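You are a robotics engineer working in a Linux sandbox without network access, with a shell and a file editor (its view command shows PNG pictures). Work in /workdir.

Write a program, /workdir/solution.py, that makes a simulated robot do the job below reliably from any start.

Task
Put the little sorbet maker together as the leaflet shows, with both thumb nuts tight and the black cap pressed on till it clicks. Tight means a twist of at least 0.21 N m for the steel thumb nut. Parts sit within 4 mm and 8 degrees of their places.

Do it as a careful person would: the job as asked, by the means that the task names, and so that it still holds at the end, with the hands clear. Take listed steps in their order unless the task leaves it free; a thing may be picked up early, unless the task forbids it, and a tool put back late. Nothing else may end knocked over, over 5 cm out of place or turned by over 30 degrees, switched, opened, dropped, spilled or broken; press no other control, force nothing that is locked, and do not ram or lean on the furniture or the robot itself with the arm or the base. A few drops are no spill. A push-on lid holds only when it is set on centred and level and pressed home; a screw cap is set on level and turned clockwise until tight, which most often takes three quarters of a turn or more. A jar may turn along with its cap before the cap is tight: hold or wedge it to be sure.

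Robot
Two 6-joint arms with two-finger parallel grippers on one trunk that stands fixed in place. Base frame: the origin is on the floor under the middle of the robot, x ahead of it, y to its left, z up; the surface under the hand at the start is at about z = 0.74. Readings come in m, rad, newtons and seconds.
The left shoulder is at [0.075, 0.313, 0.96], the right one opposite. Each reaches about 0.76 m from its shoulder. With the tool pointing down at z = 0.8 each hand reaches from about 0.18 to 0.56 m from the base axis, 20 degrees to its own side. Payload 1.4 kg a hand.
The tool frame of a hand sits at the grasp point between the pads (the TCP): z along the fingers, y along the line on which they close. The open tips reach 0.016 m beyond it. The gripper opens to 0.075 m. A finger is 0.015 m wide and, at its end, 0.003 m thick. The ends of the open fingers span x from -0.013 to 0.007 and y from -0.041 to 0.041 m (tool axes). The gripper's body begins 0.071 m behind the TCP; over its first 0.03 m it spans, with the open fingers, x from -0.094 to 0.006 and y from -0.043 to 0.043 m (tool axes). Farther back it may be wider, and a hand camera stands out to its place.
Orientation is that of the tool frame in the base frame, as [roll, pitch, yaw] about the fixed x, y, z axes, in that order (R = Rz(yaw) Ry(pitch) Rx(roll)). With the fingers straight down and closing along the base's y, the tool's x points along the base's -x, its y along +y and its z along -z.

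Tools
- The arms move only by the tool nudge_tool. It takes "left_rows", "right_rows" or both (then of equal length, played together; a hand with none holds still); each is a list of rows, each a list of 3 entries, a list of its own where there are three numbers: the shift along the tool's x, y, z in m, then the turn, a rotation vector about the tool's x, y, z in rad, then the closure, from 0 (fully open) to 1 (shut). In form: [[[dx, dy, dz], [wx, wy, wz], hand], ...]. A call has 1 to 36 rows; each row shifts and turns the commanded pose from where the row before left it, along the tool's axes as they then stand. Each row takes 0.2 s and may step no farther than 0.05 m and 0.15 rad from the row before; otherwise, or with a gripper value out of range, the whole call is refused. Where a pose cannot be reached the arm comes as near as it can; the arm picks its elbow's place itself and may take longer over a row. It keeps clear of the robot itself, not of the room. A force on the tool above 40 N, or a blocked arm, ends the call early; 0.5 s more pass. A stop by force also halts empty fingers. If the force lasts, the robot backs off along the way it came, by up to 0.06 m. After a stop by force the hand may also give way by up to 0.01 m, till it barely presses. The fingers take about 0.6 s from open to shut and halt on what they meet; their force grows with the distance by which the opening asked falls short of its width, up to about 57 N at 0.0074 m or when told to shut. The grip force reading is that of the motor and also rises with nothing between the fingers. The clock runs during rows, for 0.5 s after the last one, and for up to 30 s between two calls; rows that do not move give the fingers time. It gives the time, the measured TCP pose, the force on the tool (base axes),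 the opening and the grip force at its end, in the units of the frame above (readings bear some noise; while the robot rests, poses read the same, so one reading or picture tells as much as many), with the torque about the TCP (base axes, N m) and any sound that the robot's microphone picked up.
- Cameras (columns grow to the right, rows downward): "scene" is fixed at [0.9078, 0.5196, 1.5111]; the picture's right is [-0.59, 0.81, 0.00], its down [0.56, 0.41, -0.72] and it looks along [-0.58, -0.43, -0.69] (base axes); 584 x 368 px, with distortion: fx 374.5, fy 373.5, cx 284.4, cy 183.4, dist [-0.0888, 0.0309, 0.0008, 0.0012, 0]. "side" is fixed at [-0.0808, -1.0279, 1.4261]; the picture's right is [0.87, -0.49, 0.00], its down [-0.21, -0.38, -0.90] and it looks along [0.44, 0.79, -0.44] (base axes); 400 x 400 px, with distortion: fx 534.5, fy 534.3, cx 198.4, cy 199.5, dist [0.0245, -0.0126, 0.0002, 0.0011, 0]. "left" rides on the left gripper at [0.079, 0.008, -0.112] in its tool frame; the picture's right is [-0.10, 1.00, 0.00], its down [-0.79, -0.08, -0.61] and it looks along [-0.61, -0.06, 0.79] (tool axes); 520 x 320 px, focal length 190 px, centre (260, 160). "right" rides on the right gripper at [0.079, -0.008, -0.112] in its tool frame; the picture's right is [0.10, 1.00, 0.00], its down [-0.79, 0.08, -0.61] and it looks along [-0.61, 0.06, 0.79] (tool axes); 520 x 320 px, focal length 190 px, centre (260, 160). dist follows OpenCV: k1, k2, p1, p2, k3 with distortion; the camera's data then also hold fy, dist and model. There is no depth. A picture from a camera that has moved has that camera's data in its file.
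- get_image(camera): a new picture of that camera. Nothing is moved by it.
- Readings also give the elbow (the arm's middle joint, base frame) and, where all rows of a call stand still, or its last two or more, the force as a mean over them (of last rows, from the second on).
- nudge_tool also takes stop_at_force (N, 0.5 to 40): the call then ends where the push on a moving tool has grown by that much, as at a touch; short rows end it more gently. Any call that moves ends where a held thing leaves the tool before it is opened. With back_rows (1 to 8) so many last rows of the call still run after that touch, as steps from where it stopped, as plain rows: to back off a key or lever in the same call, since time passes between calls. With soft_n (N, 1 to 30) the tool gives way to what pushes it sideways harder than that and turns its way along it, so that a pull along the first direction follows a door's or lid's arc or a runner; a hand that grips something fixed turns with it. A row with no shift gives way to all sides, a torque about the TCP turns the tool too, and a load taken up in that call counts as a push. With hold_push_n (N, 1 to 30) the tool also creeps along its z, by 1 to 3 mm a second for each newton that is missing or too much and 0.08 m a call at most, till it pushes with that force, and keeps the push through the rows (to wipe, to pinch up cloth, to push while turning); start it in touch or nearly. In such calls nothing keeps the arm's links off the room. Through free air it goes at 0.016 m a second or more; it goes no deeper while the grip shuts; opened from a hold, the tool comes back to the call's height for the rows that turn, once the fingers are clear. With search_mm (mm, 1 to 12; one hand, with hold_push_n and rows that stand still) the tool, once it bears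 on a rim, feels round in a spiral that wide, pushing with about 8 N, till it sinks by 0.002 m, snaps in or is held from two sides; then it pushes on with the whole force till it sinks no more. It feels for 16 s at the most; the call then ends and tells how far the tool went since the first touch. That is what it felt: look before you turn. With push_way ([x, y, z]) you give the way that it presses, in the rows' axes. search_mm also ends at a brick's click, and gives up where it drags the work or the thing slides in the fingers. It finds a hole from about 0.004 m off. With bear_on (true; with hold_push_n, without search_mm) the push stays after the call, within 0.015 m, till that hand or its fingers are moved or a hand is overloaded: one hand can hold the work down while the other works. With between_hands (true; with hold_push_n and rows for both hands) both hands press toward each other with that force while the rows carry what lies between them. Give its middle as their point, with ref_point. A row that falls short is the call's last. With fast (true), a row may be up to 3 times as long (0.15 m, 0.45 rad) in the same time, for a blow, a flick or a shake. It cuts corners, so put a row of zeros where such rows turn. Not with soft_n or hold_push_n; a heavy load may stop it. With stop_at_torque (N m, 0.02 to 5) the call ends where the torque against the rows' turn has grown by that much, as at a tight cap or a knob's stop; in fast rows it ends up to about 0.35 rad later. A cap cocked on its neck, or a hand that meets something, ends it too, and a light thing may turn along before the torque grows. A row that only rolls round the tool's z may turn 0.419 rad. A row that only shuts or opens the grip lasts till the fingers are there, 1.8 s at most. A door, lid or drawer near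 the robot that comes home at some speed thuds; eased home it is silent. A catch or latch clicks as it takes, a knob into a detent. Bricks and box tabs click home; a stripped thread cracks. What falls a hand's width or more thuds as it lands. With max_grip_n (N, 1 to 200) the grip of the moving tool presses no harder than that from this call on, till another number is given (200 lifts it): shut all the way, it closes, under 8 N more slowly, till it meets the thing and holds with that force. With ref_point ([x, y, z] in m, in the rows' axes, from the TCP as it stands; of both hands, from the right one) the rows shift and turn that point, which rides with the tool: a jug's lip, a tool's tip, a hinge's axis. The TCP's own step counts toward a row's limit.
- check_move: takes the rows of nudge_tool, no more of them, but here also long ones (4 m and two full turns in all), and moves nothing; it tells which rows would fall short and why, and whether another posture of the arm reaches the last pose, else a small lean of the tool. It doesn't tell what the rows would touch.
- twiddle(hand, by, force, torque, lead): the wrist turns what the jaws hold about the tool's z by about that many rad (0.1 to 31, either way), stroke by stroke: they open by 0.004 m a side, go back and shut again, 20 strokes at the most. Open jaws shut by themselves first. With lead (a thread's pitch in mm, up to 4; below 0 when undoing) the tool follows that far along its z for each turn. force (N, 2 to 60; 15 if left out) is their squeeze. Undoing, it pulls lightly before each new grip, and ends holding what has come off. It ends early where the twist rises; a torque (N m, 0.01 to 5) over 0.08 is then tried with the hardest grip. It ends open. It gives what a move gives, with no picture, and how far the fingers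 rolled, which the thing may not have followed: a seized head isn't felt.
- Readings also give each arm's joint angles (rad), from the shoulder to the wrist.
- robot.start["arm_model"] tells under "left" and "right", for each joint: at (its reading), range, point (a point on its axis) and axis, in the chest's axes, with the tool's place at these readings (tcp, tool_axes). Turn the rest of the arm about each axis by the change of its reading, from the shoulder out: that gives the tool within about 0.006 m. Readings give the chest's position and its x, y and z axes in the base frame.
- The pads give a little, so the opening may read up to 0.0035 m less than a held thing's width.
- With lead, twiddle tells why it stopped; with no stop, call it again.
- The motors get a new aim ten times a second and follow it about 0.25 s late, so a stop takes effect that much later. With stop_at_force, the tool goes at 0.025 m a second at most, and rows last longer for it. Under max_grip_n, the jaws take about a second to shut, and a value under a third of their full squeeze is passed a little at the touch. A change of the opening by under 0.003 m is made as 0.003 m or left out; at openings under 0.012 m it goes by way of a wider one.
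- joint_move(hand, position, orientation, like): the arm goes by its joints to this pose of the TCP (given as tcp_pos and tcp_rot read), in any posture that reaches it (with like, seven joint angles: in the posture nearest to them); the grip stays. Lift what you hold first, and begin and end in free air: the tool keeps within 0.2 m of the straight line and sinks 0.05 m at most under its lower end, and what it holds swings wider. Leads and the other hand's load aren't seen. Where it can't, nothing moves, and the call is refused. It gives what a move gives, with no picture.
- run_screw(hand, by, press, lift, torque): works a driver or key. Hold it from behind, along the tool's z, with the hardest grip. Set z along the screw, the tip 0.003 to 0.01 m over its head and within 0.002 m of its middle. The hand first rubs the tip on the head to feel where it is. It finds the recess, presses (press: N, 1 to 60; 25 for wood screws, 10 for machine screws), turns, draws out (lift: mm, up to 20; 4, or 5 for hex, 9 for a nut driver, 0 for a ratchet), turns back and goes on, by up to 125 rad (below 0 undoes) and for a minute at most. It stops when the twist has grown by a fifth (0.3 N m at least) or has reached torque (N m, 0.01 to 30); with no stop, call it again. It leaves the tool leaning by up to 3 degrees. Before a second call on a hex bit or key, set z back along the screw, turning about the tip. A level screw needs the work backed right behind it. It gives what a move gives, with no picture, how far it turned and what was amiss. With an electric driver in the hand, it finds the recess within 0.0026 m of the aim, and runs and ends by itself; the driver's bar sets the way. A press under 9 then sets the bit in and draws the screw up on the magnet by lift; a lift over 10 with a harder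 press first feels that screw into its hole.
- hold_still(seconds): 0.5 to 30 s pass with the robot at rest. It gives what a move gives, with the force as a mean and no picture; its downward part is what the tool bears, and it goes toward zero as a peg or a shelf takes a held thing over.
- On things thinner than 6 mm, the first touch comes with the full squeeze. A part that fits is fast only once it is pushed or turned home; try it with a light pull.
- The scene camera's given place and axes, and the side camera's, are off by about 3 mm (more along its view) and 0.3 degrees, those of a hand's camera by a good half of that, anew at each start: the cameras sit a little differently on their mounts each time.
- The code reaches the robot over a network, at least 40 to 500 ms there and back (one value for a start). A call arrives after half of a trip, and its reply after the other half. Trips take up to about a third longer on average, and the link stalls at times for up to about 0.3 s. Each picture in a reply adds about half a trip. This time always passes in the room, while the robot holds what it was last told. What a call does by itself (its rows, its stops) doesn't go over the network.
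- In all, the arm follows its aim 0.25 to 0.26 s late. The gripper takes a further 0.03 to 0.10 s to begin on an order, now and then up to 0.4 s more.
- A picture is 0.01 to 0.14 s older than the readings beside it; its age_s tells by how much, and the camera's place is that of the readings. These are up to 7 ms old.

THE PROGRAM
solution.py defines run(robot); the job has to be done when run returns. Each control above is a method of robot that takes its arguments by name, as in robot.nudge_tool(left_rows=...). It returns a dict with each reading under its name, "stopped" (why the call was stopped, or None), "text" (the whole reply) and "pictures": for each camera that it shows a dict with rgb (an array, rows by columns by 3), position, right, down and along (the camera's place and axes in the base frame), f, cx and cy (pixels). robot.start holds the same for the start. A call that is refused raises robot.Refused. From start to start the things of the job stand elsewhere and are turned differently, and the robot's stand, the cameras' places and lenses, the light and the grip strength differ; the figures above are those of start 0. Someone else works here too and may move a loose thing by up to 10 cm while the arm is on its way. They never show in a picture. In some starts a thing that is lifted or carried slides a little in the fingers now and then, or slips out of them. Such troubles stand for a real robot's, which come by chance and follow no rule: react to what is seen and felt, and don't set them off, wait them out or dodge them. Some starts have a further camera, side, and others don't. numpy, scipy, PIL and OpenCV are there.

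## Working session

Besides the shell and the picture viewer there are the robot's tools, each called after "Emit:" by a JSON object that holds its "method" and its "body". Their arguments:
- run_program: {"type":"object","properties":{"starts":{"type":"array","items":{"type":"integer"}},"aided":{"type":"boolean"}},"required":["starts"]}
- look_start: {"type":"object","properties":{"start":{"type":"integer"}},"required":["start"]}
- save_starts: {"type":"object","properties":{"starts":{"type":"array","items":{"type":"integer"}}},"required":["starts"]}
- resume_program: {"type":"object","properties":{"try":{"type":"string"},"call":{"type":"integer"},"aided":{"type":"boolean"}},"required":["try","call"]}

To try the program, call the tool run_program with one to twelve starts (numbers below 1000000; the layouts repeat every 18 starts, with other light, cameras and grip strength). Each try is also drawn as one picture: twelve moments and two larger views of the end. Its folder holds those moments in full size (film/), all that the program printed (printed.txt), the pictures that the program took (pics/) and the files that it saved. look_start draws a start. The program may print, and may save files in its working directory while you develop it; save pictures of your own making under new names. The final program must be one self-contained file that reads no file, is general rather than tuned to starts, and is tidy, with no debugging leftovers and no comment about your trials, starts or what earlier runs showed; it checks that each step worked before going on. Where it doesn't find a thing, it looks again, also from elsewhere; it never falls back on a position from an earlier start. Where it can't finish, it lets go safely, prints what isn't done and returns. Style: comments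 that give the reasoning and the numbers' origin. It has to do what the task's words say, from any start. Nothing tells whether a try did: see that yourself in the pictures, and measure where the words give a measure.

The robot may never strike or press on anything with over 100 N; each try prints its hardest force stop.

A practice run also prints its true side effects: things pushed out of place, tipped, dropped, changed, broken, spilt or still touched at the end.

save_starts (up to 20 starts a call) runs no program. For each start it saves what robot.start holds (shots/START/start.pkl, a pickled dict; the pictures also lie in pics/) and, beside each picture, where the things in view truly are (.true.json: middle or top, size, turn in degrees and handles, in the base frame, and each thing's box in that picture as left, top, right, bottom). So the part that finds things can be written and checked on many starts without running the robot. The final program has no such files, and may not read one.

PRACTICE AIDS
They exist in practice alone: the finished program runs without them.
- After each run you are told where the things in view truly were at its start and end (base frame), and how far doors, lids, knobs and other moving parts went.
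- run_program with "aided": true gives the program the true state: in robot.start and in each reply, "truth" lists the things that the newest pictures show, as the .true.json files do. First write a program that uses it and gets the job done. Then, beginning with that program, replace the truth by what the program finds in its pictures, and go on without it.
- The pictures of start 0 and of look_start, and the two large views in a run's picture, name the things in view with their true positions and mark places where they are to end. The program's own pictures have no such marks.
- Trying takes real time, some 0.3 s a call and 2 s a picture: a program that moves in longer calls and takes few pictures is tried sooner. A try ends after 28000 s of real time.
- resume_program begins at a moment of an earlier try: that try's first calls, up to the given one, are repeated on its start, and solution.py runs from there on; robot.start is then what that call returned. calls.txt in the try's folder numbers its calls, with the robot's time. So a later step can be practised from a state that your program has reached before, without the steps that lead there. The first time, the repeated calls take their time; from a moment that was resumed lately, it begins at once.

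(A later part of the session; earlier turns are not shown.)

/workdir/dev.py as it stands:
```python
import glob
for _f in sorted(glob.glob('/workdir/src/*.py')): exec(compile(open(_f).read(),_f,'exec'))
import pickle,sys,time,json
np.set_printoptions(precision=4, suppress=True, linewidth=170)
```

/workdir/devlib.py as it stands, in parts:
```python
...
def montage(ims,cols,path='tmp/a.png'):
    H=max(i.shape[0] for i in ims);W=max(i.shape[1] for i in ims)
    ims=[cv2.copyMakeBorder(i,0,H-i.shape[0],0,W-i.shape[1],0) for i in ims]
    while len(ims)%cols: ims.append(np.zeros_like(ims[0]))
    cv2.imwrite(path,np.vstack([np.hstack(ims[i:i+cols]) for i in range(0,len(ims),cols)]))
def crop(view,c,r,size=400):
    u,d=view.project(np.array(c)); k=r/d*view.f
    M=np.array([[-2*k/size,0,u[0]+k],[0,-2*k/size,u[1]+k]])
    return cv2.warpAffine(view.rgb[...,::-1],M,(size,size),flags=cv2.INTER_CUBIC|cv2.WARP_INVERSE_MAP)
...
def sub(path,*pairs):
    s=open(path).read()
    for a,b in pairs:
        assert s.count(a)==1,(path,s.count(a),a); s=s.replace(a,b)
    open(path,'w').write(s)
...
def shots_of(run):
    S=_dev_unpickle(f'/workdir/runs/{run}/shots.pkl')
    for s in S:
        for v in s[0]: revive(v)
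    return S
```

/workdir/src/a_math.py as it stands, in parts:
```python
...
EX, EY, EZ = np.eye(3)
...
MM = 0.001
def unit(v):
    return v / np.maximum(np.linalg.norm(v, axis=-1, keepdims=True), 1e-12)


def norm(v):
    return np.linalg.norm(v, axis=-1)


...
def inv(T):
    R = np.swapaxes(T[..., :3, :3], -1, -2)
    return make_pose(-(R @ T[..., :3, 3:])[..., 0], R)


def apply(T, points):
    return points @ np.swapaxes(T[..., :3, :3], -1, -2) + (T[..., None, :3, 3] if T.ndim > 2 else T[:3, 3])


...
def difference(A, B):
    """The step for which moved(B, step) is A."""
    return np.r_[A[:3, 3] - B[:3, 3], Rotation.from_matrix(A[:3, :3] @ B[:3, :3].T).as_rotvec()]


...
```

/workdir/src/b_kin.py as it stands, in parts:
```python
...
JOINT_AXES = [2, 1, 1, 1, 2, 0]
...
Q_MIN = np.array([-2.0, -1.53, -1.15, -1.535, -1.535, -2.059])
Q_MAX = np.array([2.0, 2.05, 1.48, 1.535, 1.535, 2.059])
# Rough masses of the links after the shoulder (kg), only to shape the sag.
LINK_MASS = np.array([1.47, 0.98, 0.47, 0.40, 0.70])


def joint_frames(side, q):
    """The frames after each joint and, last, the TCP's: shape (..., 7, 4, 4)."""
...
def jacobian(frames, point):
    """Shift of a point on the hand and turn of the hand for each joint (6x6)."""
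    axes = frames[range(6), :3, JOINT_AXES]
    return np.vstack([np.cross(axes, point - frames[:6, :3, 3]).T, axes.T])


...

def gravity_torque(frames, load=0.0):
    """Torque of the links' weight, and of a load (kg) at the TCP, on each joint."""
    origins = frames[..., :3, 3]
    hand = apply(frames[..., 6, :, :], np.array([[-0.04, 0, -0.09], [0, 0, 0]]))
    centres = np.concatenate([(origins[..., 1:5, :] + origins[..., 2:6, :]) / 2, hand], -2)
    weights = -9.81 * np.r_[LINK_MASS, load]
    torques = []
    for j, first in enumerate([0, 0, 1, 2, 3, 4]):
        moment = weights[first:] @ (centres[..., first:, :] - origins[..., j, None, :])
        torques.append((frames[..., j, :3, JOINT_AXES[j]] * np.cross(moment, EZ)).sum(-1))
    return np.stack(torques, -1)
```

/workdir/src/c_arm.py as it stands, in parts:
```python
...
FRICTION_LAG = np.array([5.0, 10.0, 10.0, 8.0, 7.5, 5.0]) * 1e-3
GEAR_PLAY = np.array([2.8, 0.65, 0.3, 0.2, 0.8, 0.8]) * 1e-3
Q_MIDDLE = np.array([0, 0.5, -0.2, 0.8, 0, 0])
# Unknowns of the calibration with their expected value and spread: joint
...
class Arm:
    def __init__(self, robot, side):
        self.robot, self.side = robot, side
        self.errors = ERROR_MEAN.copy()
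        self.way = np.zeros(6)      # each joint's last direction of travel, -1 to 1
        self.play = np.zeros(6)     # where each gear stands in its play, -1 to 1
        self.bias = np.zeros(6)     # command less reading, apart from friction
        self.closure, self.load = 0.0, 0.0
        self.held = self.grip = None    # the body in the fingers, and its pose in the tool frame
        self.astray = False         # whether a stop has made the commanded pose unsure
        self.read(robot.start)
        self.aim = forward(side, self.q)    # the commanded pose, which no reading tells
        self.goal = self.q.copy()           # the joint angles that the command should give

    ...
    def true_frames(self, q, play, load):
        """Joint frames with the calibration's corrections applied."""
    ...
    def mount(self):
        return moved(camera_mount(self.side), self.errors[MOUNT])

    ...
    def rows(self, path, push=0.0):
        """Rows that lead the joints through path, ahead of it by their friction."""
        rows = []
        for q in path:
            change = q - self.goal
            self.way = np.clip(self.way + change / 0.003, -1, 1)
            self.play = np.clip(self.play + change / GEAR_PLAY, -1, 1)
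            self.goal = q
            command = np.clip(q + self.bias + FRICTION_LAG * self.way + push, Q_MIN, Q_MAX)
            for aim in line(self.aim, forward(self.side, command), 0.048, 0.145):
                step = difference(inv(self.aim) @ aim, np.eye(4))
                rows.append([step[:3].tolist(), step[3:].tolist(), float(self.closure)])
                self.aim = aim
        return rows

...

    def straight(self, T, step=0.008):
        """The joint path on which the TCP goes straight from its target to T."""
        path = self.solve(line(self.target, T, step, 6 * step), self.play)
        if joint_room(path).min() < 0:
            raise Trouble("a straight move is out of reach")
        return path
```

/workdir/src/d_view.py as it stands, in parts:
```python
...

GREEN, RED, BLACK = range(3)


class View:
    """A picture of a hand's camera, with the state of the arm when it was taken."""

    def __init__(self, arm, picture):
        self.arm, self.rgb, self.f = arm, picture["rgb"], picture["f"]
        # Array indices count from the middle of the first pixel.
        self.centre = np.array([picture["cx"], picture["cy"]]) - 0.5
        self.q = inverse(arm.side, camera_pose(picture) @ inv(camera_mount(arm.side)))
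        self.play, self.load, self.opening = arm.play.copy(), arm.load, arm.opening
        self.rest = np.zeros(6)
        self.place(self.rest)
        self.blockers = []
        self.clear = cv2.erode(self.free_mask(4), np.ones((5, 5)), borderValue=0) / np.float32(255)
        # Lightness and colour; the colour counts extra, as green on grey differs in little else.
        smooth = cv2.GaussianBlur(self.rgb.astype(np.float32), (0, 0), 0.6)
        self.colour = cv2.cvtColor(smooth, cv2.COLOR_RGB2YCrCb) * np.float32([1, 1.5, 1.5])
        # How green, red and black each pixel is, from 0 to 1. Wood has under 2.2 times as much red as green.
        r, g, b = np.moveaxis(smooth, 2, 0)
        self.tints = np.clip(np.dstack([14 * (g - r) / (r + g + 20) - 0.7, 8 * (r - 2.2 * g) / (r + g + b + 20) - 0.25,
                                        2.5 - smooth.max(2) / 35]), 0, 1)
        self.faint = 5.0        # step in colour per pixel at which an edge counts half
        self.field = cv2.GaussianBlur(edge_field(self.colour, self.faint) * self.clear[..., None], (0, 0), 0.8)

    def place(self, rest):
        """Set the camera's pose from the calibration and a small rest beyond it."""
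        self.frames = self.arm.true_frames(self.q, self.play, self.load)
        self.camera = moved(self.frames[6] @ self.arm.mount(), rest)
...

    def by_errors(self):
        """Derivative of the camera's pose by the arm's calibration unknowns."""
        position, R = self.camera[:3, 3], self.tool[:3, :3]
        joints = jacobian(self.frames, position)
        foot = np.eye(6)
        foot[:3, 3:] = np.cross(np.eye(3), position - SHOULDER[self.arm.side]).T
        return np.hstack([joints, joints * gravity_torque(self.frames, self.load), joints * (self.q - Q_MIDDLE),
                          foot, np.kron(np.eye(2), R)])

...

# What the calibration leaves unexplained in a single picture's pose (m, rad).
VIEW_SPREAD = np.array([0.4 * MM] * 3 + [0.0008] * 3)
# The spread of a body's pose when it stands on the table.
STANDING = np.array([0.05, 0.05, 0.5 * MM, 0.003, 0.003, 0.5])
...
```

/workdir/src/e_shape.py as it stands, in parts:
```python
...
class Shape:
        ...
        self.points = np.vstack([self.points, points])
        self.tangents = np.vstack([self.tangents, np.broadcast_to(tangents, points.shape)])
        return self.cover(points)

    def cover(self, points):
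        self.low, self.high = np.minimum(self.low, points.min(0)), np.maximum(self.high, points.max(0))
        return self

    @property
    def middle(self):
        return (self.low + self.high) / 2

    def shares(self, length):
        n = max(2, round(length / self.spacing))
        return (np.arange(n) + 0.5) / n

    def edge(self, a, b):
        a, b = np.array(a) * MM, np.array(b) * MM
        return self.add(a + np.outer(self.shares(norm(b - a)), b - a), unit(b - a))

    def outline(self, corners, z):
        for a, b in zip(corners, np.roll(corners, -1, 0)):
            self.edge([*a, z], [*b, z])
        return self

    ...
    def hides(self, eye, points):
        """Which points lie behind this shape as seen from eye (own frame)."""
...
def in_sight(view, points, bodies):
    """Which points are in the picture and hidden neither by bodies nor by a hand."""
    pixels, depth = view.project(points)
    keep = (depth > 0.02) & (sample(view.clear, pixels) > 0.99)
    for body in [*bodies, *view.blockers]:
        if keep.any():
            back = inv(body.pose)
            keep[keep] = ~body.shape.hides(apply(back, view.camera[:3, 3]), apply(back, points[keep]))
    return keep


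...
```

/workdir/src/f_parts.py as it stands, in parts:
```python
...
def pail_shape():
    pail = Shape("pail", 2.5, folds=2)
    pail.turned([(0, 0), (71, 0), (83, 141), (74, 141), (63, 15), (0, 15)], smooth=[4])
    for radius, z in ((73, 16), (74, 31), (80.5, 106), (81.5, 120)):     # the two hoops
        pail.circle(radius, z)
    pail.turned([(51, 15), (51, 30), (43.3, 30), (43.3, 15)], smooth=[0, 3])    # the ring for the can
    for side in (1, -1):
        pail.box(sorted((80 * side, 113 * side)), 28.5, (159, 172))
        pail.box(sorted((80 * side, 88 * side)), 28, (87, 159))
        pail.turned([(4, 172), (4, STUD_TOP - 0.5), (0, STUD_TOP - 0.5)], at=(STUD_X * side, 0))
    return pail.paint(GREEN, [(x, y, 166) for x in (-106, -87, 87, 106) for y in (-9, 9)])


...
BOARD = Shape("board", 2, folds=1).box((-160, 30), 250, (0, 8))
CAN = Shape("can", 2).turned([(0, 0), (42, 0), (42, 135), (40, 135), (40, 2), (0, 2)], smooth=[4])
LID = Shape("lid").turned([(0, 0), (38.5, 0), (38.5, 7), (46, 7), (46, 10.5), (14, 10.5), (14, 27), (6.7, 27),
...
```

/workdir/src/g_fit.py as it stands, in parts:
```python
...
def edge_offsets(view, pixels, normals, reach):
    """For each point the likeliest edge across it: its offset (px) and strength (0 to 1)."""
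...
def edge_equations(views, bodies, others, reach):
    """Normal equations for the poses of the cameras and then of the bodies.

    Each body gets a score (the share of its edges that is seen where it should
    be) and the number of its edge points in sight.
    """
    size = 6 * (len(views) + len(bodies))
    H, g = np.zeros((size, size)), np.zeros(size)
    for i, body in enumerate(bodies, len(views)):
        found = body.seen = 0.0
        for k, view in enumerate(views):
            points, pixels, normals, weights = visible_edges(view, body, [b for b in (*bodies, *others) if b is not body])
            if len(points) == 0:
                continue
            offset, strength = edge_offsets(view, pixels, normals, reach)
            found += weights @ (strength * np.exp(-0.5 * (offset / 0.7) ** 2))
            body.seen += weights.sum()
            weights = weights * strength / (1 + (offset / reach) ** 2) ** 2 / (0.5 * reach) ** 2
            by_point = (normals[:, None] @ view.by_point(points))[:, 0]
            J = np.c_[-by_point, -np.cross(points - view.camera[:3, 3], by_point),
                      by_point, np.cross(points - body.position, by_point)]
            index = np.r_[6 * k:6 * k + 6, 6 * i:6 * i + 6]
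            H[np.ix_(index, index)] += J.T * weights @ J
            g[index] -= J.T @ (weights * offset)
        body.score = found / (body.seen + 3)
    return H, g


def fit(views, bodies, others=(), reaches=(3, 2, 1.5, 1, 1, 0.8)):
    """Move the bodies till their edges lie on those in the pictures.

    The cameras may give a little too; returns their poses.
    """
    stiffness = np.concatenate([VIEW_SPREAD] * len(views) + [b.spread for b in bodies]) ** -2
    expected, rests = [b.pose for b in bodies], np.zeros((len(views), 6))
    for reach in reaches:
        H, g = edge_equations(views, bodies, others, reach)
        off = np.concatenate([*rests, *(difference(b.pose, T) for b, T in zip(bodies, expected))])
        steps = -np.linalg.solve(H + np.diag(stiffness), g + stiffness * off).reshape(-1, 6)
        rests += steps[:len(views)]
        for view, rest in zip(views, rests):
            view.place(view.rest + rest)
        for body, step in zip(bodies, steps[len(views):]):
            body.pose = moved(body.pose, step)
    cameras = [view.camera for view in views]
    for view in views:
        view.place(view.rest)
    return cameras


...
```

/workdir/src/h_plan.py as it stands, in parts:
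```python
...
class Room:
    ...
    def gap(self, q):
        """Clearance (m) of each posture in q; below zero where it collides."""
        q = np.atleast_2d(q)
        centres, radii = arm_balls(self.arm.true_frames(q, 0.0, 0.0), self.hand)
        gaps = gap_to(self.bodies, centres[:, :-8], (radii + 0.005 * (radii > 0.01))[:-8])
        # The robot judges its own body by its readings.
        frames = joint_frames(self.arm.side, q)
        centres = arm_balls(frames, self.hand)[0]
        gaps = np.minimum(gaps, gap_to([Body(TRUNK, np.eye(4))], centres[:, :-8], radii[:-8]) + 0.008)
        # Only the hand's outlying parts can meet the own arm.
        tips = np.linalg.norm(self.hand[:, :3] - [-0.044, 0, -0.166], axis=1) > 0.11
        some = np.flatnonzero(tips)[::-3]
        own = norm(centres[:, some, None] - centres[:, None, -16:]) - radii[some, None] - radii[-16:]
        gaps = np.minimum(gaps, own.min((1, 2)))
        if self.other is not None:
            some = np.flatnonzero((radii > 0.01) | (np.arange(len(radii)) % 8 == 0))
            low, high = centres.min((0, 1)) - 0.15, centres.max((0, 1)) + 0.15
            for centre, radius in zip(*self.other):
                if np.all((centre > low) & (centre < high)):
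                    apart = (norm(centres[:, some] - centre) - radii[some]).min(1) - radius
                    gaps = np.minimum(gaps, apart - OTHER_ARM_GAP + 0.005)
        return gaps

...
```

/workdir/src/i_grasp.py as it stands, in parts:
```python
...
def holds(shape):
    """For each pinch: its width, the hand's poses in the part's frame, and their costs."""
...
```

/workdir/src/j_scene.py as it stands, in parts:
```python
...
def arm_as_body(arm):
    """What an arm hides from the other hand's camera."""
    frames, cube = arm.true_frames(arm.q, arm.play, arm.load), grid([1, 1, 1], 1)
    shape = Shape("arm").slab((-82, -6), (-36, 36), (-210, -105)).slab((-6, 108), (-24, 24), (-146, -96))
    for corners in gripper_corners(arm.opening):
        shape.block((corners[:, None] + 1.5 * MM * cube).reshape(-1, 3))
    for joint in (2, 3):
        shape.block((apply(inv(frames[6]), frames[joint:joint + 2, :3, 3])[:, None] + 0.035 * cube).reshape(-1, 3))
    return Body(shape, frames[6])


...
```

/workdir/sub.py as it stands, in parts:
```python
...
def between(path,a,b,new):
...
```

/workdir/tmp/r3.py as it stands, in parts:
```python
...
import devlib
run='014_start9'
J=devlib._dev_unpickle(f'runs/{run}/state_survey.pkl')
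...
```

View /workdir/tmp/a.png

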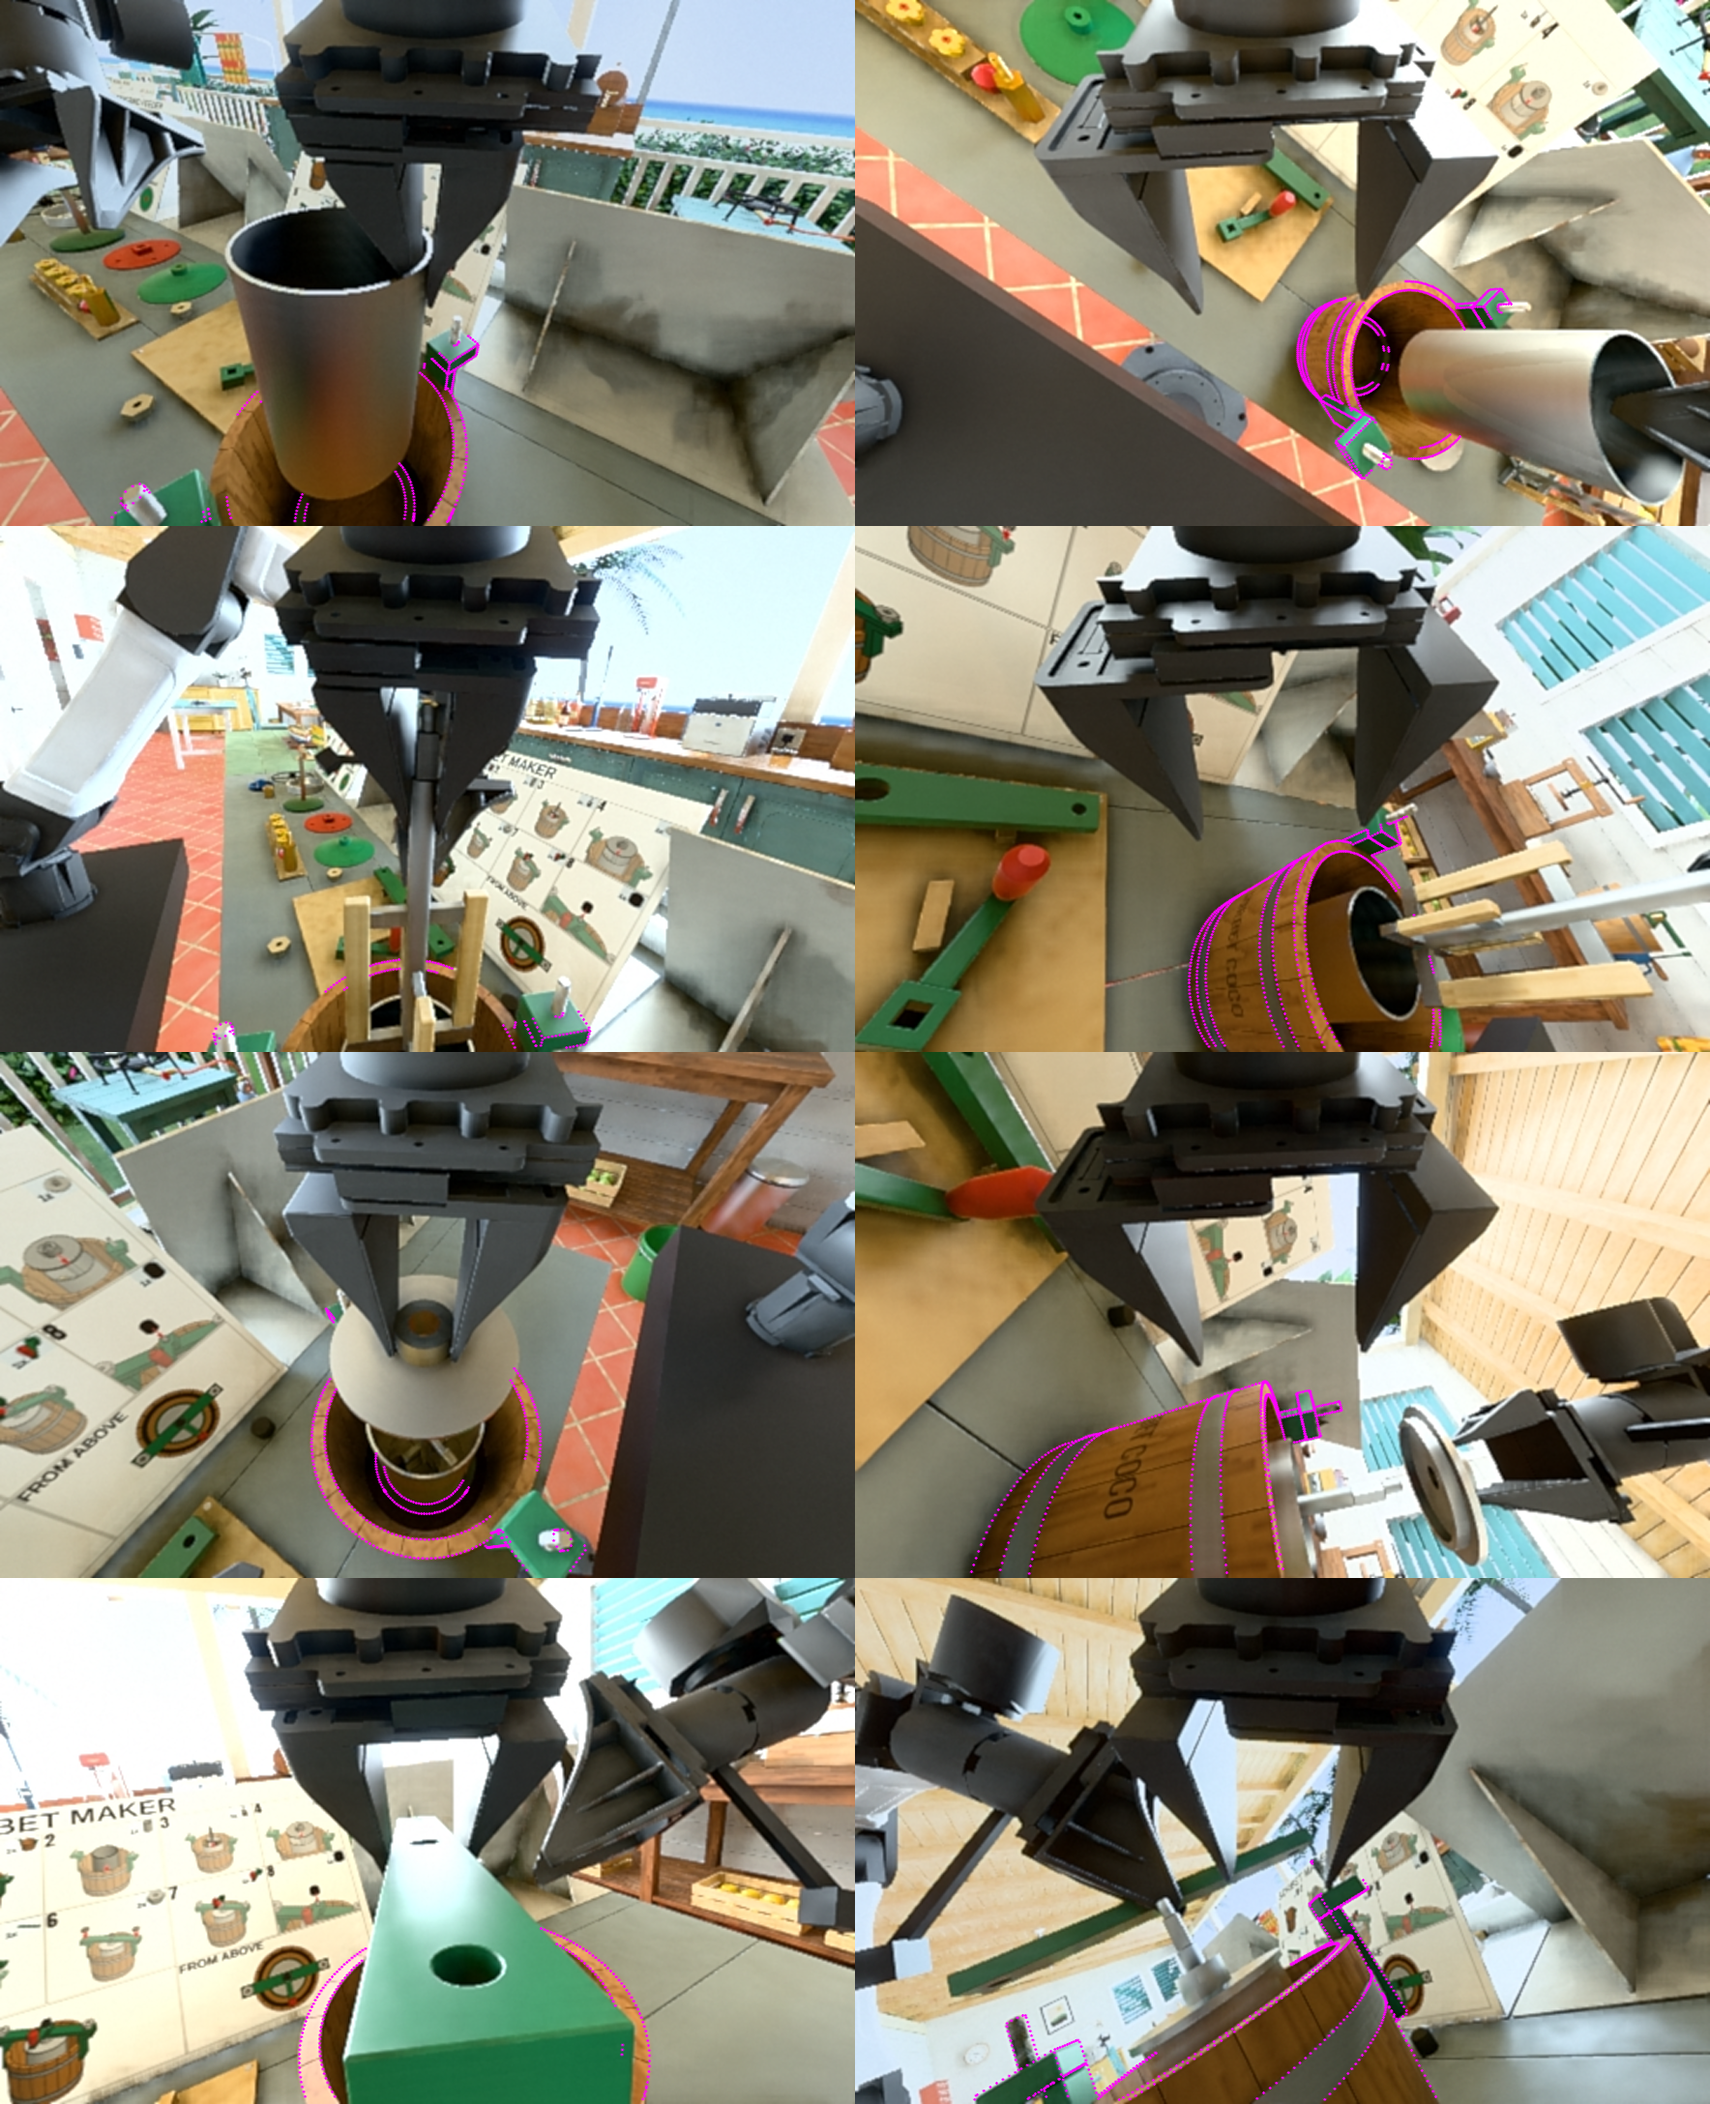

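```bash
cd /workdir; cat > tmp/r4.py <<'E'
import sys; sys.path.insert(0,'/workdir')
from devlib import *
S=shots_of('014_start9')
D={1:([-4.5,-12.5,-10.5,-16.5,8,-3.5],[-2,3,-4.5,1,0,-2],.06),5:([-4,-6,-5,-16,6,-6],[-2,2,-5,0,0,-2],.08),9:([-3,-13,1,-3,9,-5],[-3,1,-3,1,3,-3],.01),13:([3,-16,-18,-50,16,-3],[1,4,-2,-1,0,-1.6],.006)}
for k,(a,b,h) in D.items():
    v=S[k][0][0]; B=S[k][1][0]; c=apply(B.pose,np.array([0,0,h]))
    t=jacobian(v.frames,c)[:3].T@[0,0,9.81]
    print(B.shape.name,'tau/kg',t.round(2),'d',np.array(a)-b,'kg',((np.array(a)-b)*1e-3*[80,80,80,10,10,10]/t).round(2))
st,log=pickle.load(open('runs/014_start9/log.pkl','rb'))
for i in (58,59,60,62,199,200,201,202,203): print(i,log[i][0],log[i][2]['text'][:700].replace('\n',' | '))
E
python3 tmp/r4.py | cut -c1-800
```

```text
can tau/kg [-0.05 -3.44 -2.97 -0.64  0.2   0.14] d [ -2.5 -15.5  -6.  -17.5   8.   -1.5] kg [ 4.21  0.36  0.16  0.27  0.41 -0.11]
dasher tau/kg [-0.05 -3.45 -3.48 -1.05  0.11  0.  ] d [ -2  -8   0 -16   6  -4] kg [  3.36   0.19  -0.     0.15   0.53 -11.38]
lid tau/kg [-0.05 -3.44 -2.56 -0.09  0.42 -0.01] d [  0 -14   4  -4   6  -2] kg [-0.    0.33 -0.12  0.43  0.14  2.85]
bridge tau/kg [ 0.05 -3.96 -3.53 -1.09  0.39 -0.01] d [  2.  -20.  -16.  -49.   16.   -1.4] kg [3.17 0.4  0.36 0.45 0.41 2.18]
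58 nudge_tool t: 164.4 | left_tcp_pos: [0.2212, 0.5291, 1.0555] | left_tcp_rot: [3.14, 0.421, -2.189] | left_ft_force: [0.8, 0.0, 0.3] | left_mean force: [1.08, 0.38, 0.66] | left_ft_torque: [-0.06, 0.01, 0.04] | left_opening: 0.075 | left_grasp_force: 0.0 | left_joint angles: [-0.956, -0.15, 0.0, 1.672, 1.199, 1.571, -0.003] | left_elbow: [0.049, 0.2842, 1.221] | right_tcp_pos: [0.4112, -0.2493, 0.8638] | right_tcp_rot: [-3.105, 0.442, 2.48] | right_ft_force: [1.3, -0.4, 3.0] | right_mean force: [0.76, -0.2, 2.61] | right_ft_torque: [0.02, 0.13, 0.01] | right_opening: 0.0042 | right_grasp_force: 56.1 | right_joint angles: [0.222, 0.276, 0.0, 1.984, 0.62, 1.932, 0.843] | right_elbow: [0.1501, -0.28, 1.2141] | right joints allow a turn about t
59 nudge_tool t: 166.4 | left_tcp_pos: [0.2212, 0.5291, 1.0555] | left_tcp_rot: [3.14, 0.421, -2.189] | left_ft_force: [0.0, 0.6, -0.2] | left_ft_torque: [-0.03, 0.02, -0.03] | left_opening: 0.075 | left_grasp_force: 0.0 | left_joint angles: [-0.956, -0.15, 0.0, 1.672, 1.199, 1.571, -0.003] | left_elbow: [0.049, 0.2842, 1.221] | right_tcp_pos: [0.4068, -0.2507, 0.8931] | right_tcp_rot: [-3.08, 0.426, 2.493] | right_ft_force: [-0.9, 0.0, -6.0] | right_ft_torque: [-0.07, -0.04, 0.0] | right_opening: 0.0042 | right_grasp_force: 56.4 | right_joint angles: [0.222, 0.239, 0.0, 1.902, 0.763, 1.934, 0.841] | right_elbow: [0.1409, -0.2821, 1.2159] | right joints allow a turn about the tool's z of: [1.222, -2.967] | chest position: [0.0, -0.0001, 0.9
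60 nudge_tool t: 171.8 | left_tcp_pos: [0.2212, 0.5291, 1.0555] | left_tcp_rot: [3.14, 0.421, -2.189] | left_ft_force: [0.8, 0.3, -0.3] | left_ft_torque: [-0.02, -0.01, 0.0] | left_opening: 0.075 | left_grasp_force: 0.1 | left_joint angles: [-0.956, -0.15, 0.0, 1.672, 1.197, 1.571, -0.003] | left_elbow: [0.049, 0.2842, 1.221] | right_tcp_pos: [0.3351, -0.0772, 1.0248] | right_tcp_rot: [-3.079, 0.414, -2.618] | right_ft_force: [-4.6, -5.6, -7.2] | right_ft_torque: [0.03, -0.07, 0.02] | right_opening: 0.0042 | right_grasp_force: 56.4 | right_joint angles: [0.724, 0.124, 0.0, 1.524, 1.1, 1.712, 0.187] | right_elbow: [0.099, -0.265, 1.222] | right joints allow a turn about the tool's z of: [1.92, -2.269] | chest position: [0.0, -0.0001, 0.9599]
62 get_image taken
199 nudge_tool t: 449.0 | left_tcp_pos: [0.3206, -0.0392, 0.9404] | left_tcp_rot: [-3.08, 0.77, 2.817] | left_ft_force: [-4.8, 2.0, 5.1] | left_ft_torque: [-0.01, -0.35, 0.07] | left_opening: 0.0299 | left_grasp_force: 56.3 | left_joint angles: [1.025, 0.176, 0.0, 1.923, 0.368, 1.983, 0.529] | left_elbow: [0.0949, 0.243, 1.2199] | right_tcp_pos: [0.3366, -0.1252, 0.928] | right_tcp_rot: [2.067, 0.948, -3.107] | right_ft_force: [0.0, -0.4, 1.7] | right_ft_torque: [-0.01, 0.03, -0.04] | right_opening: 0.044 | right_grasp_force: 0.2 | right_joint angles: [0.112, -0.079, 0.0, 2.653, -0.454, 0.56, 0.084] | right_elbow: [0.0591, -0.3, 1.223] | left joints allow a turn about the tool's z of: [2.618, -1.396] | chest position: [-0.0002, 0.0, 0.9599] | 
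200 nudge_tool t: 450.0 | left_tcp_pos: [0.3204, -0.0393, 0.939] | left_tcp_rot: [-3.079, 0.778, 2.817] | left_ft_force: [-3.5, 0.8, 6.8] | left_ft_torque: [0.05, -0.33, 0.03] | left_opening: 0.0299 | left_grasp_force: 56.0 | left_joint angles: [1.026, 0.175, 0.0, 1.937, 0.349, 1.988, 0.527] | left_elbow: [0.0939, 0.2442, 1.2201] | right_tcp_pos: [0.3365, -0.1252, 0.9279] | right_tcp_rot: [2.067, 0.948, -3.107] | right_ft_force: [0.0, -0.1, 2.0] | right_ft_torque: [-0.04, 0.02, -0.06] | right_opening: 0.044 | right_grasp_force: 0.1 | right_joint angles: [0.112, -0.079, 0.0, 2.653, -0.454, 0.56, 0.084] | right_elbow: [0.0591, -0.3, 1.223] | left joints allow a turn about the tool's z of: [2.618, -1.396] | chest position: [-0.0002, 0.0, 0.9599
201 nudge_tool t: 450.8 | left_tcp_pos: [0.3208, -0.0398, 0.9379] | left_tcp_rot: [-3.075, 0.784, 2.821] | left_ft_force: [-4.0, 2.3, 8.1] | left_ft_torque: [0.01, -0.34, 0.01] | left_opening: 0.0299 | left_grasp_force: 55.6 | left_joint angles: [1.026, 0.175, 0.0, 1.944, 0.335, 1.988, 0.525] | left_elbow: [0.0939, 0.2442, 1.2201] | right_tcp_pos: [0.3365, -0.1252, 0.9279] | right_tcp_rot: [2.067, 0.948, -3.107] | right_ft_force: [1.0, -0.6, 1.7] | right_ft_torque: [-0.05, 0.05, -0.05] | right_opening: 0.044 | right_grasp_force: 0.3 | right_joint angles: [0.112, -0.079, 0.0, 2.653, -0.454, 0.56, 0.084] | right_elbow: [0.0591, -0.3, 1.223] | left joints allow a turn about the tool's z of: [2.618, -1.396] | chest position: [-0.0003, 0.0, 0.959
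202 nudge_tool t: 451.6 | left_tcp_pos: [0.3213, -0.0403, 0.9374] | left_tcp_rot: [-3.072, 0.789, 2.822] | left_ft_force: [-5.0, 2.2, 8.3] | left_ft_torque: [0.03, -0.33, 0.0] | left_opening: 0.0299 | left_grasp_force: 56.3 | left_joint angles: [1.026, 0.175, 0.0, 1.95, 0.326, 1.99, 0.525] | left_elbow: [0.0939, 0.2442, 1.2201] | right_tcp_pos: [0.3365, -0.1252, 0.9279] | right_tcp_rot: [2.067, 0.948, -3.107] | right_ft_force: [0.0, -0.6, 1.6] | right_ft_torque: [-0.02, 0.03, -0.03] | right_opening: 0.044 | right_grasp_force: 0.1 | right_joint angles: [0.112, -0.079, 0.0, 2.653, -0.454, 0.56, 0.084] | right_elbow: [0.0591, -0.3, 1.223] | left joints allow a turn about the tool's z of: [2.618, -1.396] | chest position: [-0.0003, 0.0, 0.9599] | 
203 get_image taken
```

```bash
cd /workdir; cat > tmp/e1.py <<'E'
import sys; sys.path.insert(0,'/workdir')
from sub import *
sub('src/b_kin.py',('''LINK_MASS = np.array([1.47, 0.98, 0.47, 0.40, 0.70])
''','''LINK_MASS = np.array([1.47, 0.98, 0.47, 0.40, 0.70])
GRAVITY = -9.81 * EZ
NO_LOAD = np.zeros(4)       # a load is its centre in the tool frame and its mass
'''))
between('src/b_kin.py','def gravity_torque',None,'''def gravity_torque(frames, load, link_mass=LINK_MASS):
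    """Torque of the links' weight and of a load on each joint."""
    origins = frames[..., :3, 3]
    hand = apply(frames[..., 6, :, :], np.array([[-0.04, 0, -0.09], load[:3]]))
    centres = np.concatenate([(origins[..., 1:5, :] + origins[..., 2:6, :]) / 2, hand], -2)
    masses = np.r_[link_mass, load[3]]
    torques = []
    for j, first in enumerate([0, 0, 1, 2, 3, 4]):
        moment = masses[first:] @ (centres[..., first:, :] - origins[..., j, None, :])
        torques.append((frames[..., j, :3, JOINT_AXES[j]] * np.cross(moment, GRAVITY)).sum(-1))
    return np.stack(torques, -1)

''')
sub('src/c_arm.py',('''Q_MIDDLE = ''','''# The joints' springiness (N m/rad), from how far they sag under the parts' weights.
STIFFNESS = np.array([80, 80, 80, 10, 10, 10])
Q_MIDDLE = '''),
('self.closure, self.load = 0.0, 0.0','self.closure, self.load = 0.0, NO_LOAD'),
('''            command = np.clip(q + self.bias + FRICTION_LAG * self.way + push, Q_MIN, Q_MAX)
''','''            # The robot makes up for the weight of its links, but not for what the hand holds.
            torque = push - gravity_torque(joint_frames(self.side, q), self.load, np.zeros(5))
            command = np.clip(q + self.bias + FRICTION_LAG * self.way + torque / STIFFNESS, Q_MIN, Q_MAX)
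'''),
('''        """Rows that lead the joints through path, ahead of it by their friction."""''','''        """Rows that lead the joints through path, ahead of it by their friction and by the torques to push with."""'''),
('''    def straight(self''','''    def freeze(self):
        """Command the joints to where they are, so that friction holds those that are not moved next."""
        self.goal, self.way = self.q.copy(), np.zeros(6)

    def straight(self'''),
('''    @property
    def pose(self):
        """Where the TCP truly is."""
        return self.true_frames(self.q, self.play, self.load)[6]
''','''    @property
    def frames(self):
        return self.true_frames(self.q, self.play, self.load)

    @property
    def pose(self):
        """Where the TCP truly is."""
        return self.frames[6]
'''))
sub('src/h_plan.py',('self.arm.true_frames(q, 0.0, 0.0)','self.arm.true_frames(q, 0.0, self.arm.load)'))
sub('src/j_scene.py',('frames, cube = arm.true_frames(arm.q, arm.play, arm.load), grid','frames, cube = arm.frames, grid'))
sub('src/d_view.py',('''        self.blockers = []
''','''        self.spread, self.blockers = VIEW_SPREAD, []
'''),
('''    def by_errors(self):''','''    def set_camera(self, camera):
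        self.rest = difference(camera, self.frames[6] @ self.arm.mount())
        self.place(self.rest)

    def by_errors(self):'''),
('''# What the calibration leaves unexplained in a single picture's pose (m, rad).
VIEW_SPREAD = np.array([0.4 * MM] * 3 + [0.0008] * 3)
''',''),
('''GREEN, RED, BLACK = range(3)
''','''GREEN, RED, BLACK = range(3)
# What the calibration leaves unexplained in a picture's pose (m, rad): in its own postures, and in far other ones.
VIEW_SPREAD = np.array([0.4 * MM] * 3 + [0.0008] * 3)
LOOSE_VIEW = np.array([2.5 * MM] * 3 + [0.008] * 3)
'''))
sub('src/e_shape.py',('''    for body in [*bodies, *view.blockers]:
        if keep.any():
            back = inv(body.pose)
            keep[keep] = ~body.shape.hides(apply(back, view.camera[:3, 3]), apply(back, points[keep]))
    return keep
''','''    eye = view.camera[:3, 3]
    rays = unit(points - eye)
    for body in [*bodies, *view.blockers]:
        # Only rays that pass through the ball round a body need the exact test.
        middle = apply(body.pose, body.shape.middle) - eye
        near = keep & (middle @ middle - np.maximum(rays @ middle, 0) ** 2 < norm(body.shape.high - body.shape.low) ** 2 / 4)
        if near.any():
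            back = inv(body.pose)
            keep[near] = ~body.shape.hides(apply(back, eye), apply(back, points[near]))
    return keep
'''))
sub('src/g_fit.py',('''            offset, strength = edge_offsets(view, pixels, normals, reach)
''','''            # A view that is only planned has no picture; it is taken to show what it should.
            planned = view.colour is None
            offset, strength = (0 * weights, 0.7) if planned else edge_offsets(view, pixels, normals, reach)
'''),
('''def fit(views, bodies, others=(), reaches=(3, 2, 1.5, 1, 1, 0.8)):''','''def fit(views, bodies, others=(), reaches=(3, 2, 1.5, 1, 1, 0.8), trust=1.0):'''),
('''    stiffness = np.concatenate([VIEW_SPREAD] * len(views) + [b.spread for b in bodies]) ** -2
    expected''','''    stiffness = np.concatenate([item.spread for item in (*views, *bodies)]) ** -2 / trust
    expected'''))
sub('src/f_parts.py',('(63, 15), (0, 15)]','(63, 14), (0, 14)]'),('[(51, 15), (51, 30), (43.3, 30), (43.3, 15)]','[(51, 14), (51, 30), (43.3, 30), (43.3, 14)]'),('(40, 2), (0, 2)]','(40, 4), (0, 4)]'))
E
python3 tmp/e1.py
cat > tmp/r5.py <<'E'
import sys; sys.path.insert(0,'/workdir')
from devlib import *
S=shots_of('014_start9'); ims=[]
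import devlib
V,B,O=S[8]
ims.append(crop(V[1],apply(B[0].pose,np.array([0,0,-.02])),.06,800))
V,B,O=S[12]
ims.append(crop(V[1],apply(B[1].pose,np.array([0,0,.19])),.04,800))
ims.append(crop(V[1],apply(B[1].pose,np.array([.098,0,.185])),.03,800))
V,B,O=S[11]
ims.append(crop(V[0],apply(B[1].pose,np.array([0,0,.19])),.03,800))
montage(ims,2)
E
sed -i 's/    S=_dev_unpickle(f.\/workdir\/runs\/{run}\/shots.pkl.)/&\n    for s in S:\n        for v in s[0]:\n            if np.isscalar(v.load): v.load=NO_LOAD; v.arm.load=NO_LOAD; v.spread=VIEW_SPREAD/' devlib.py; python3 tmp/r5.py
```

```text
(no output)
```

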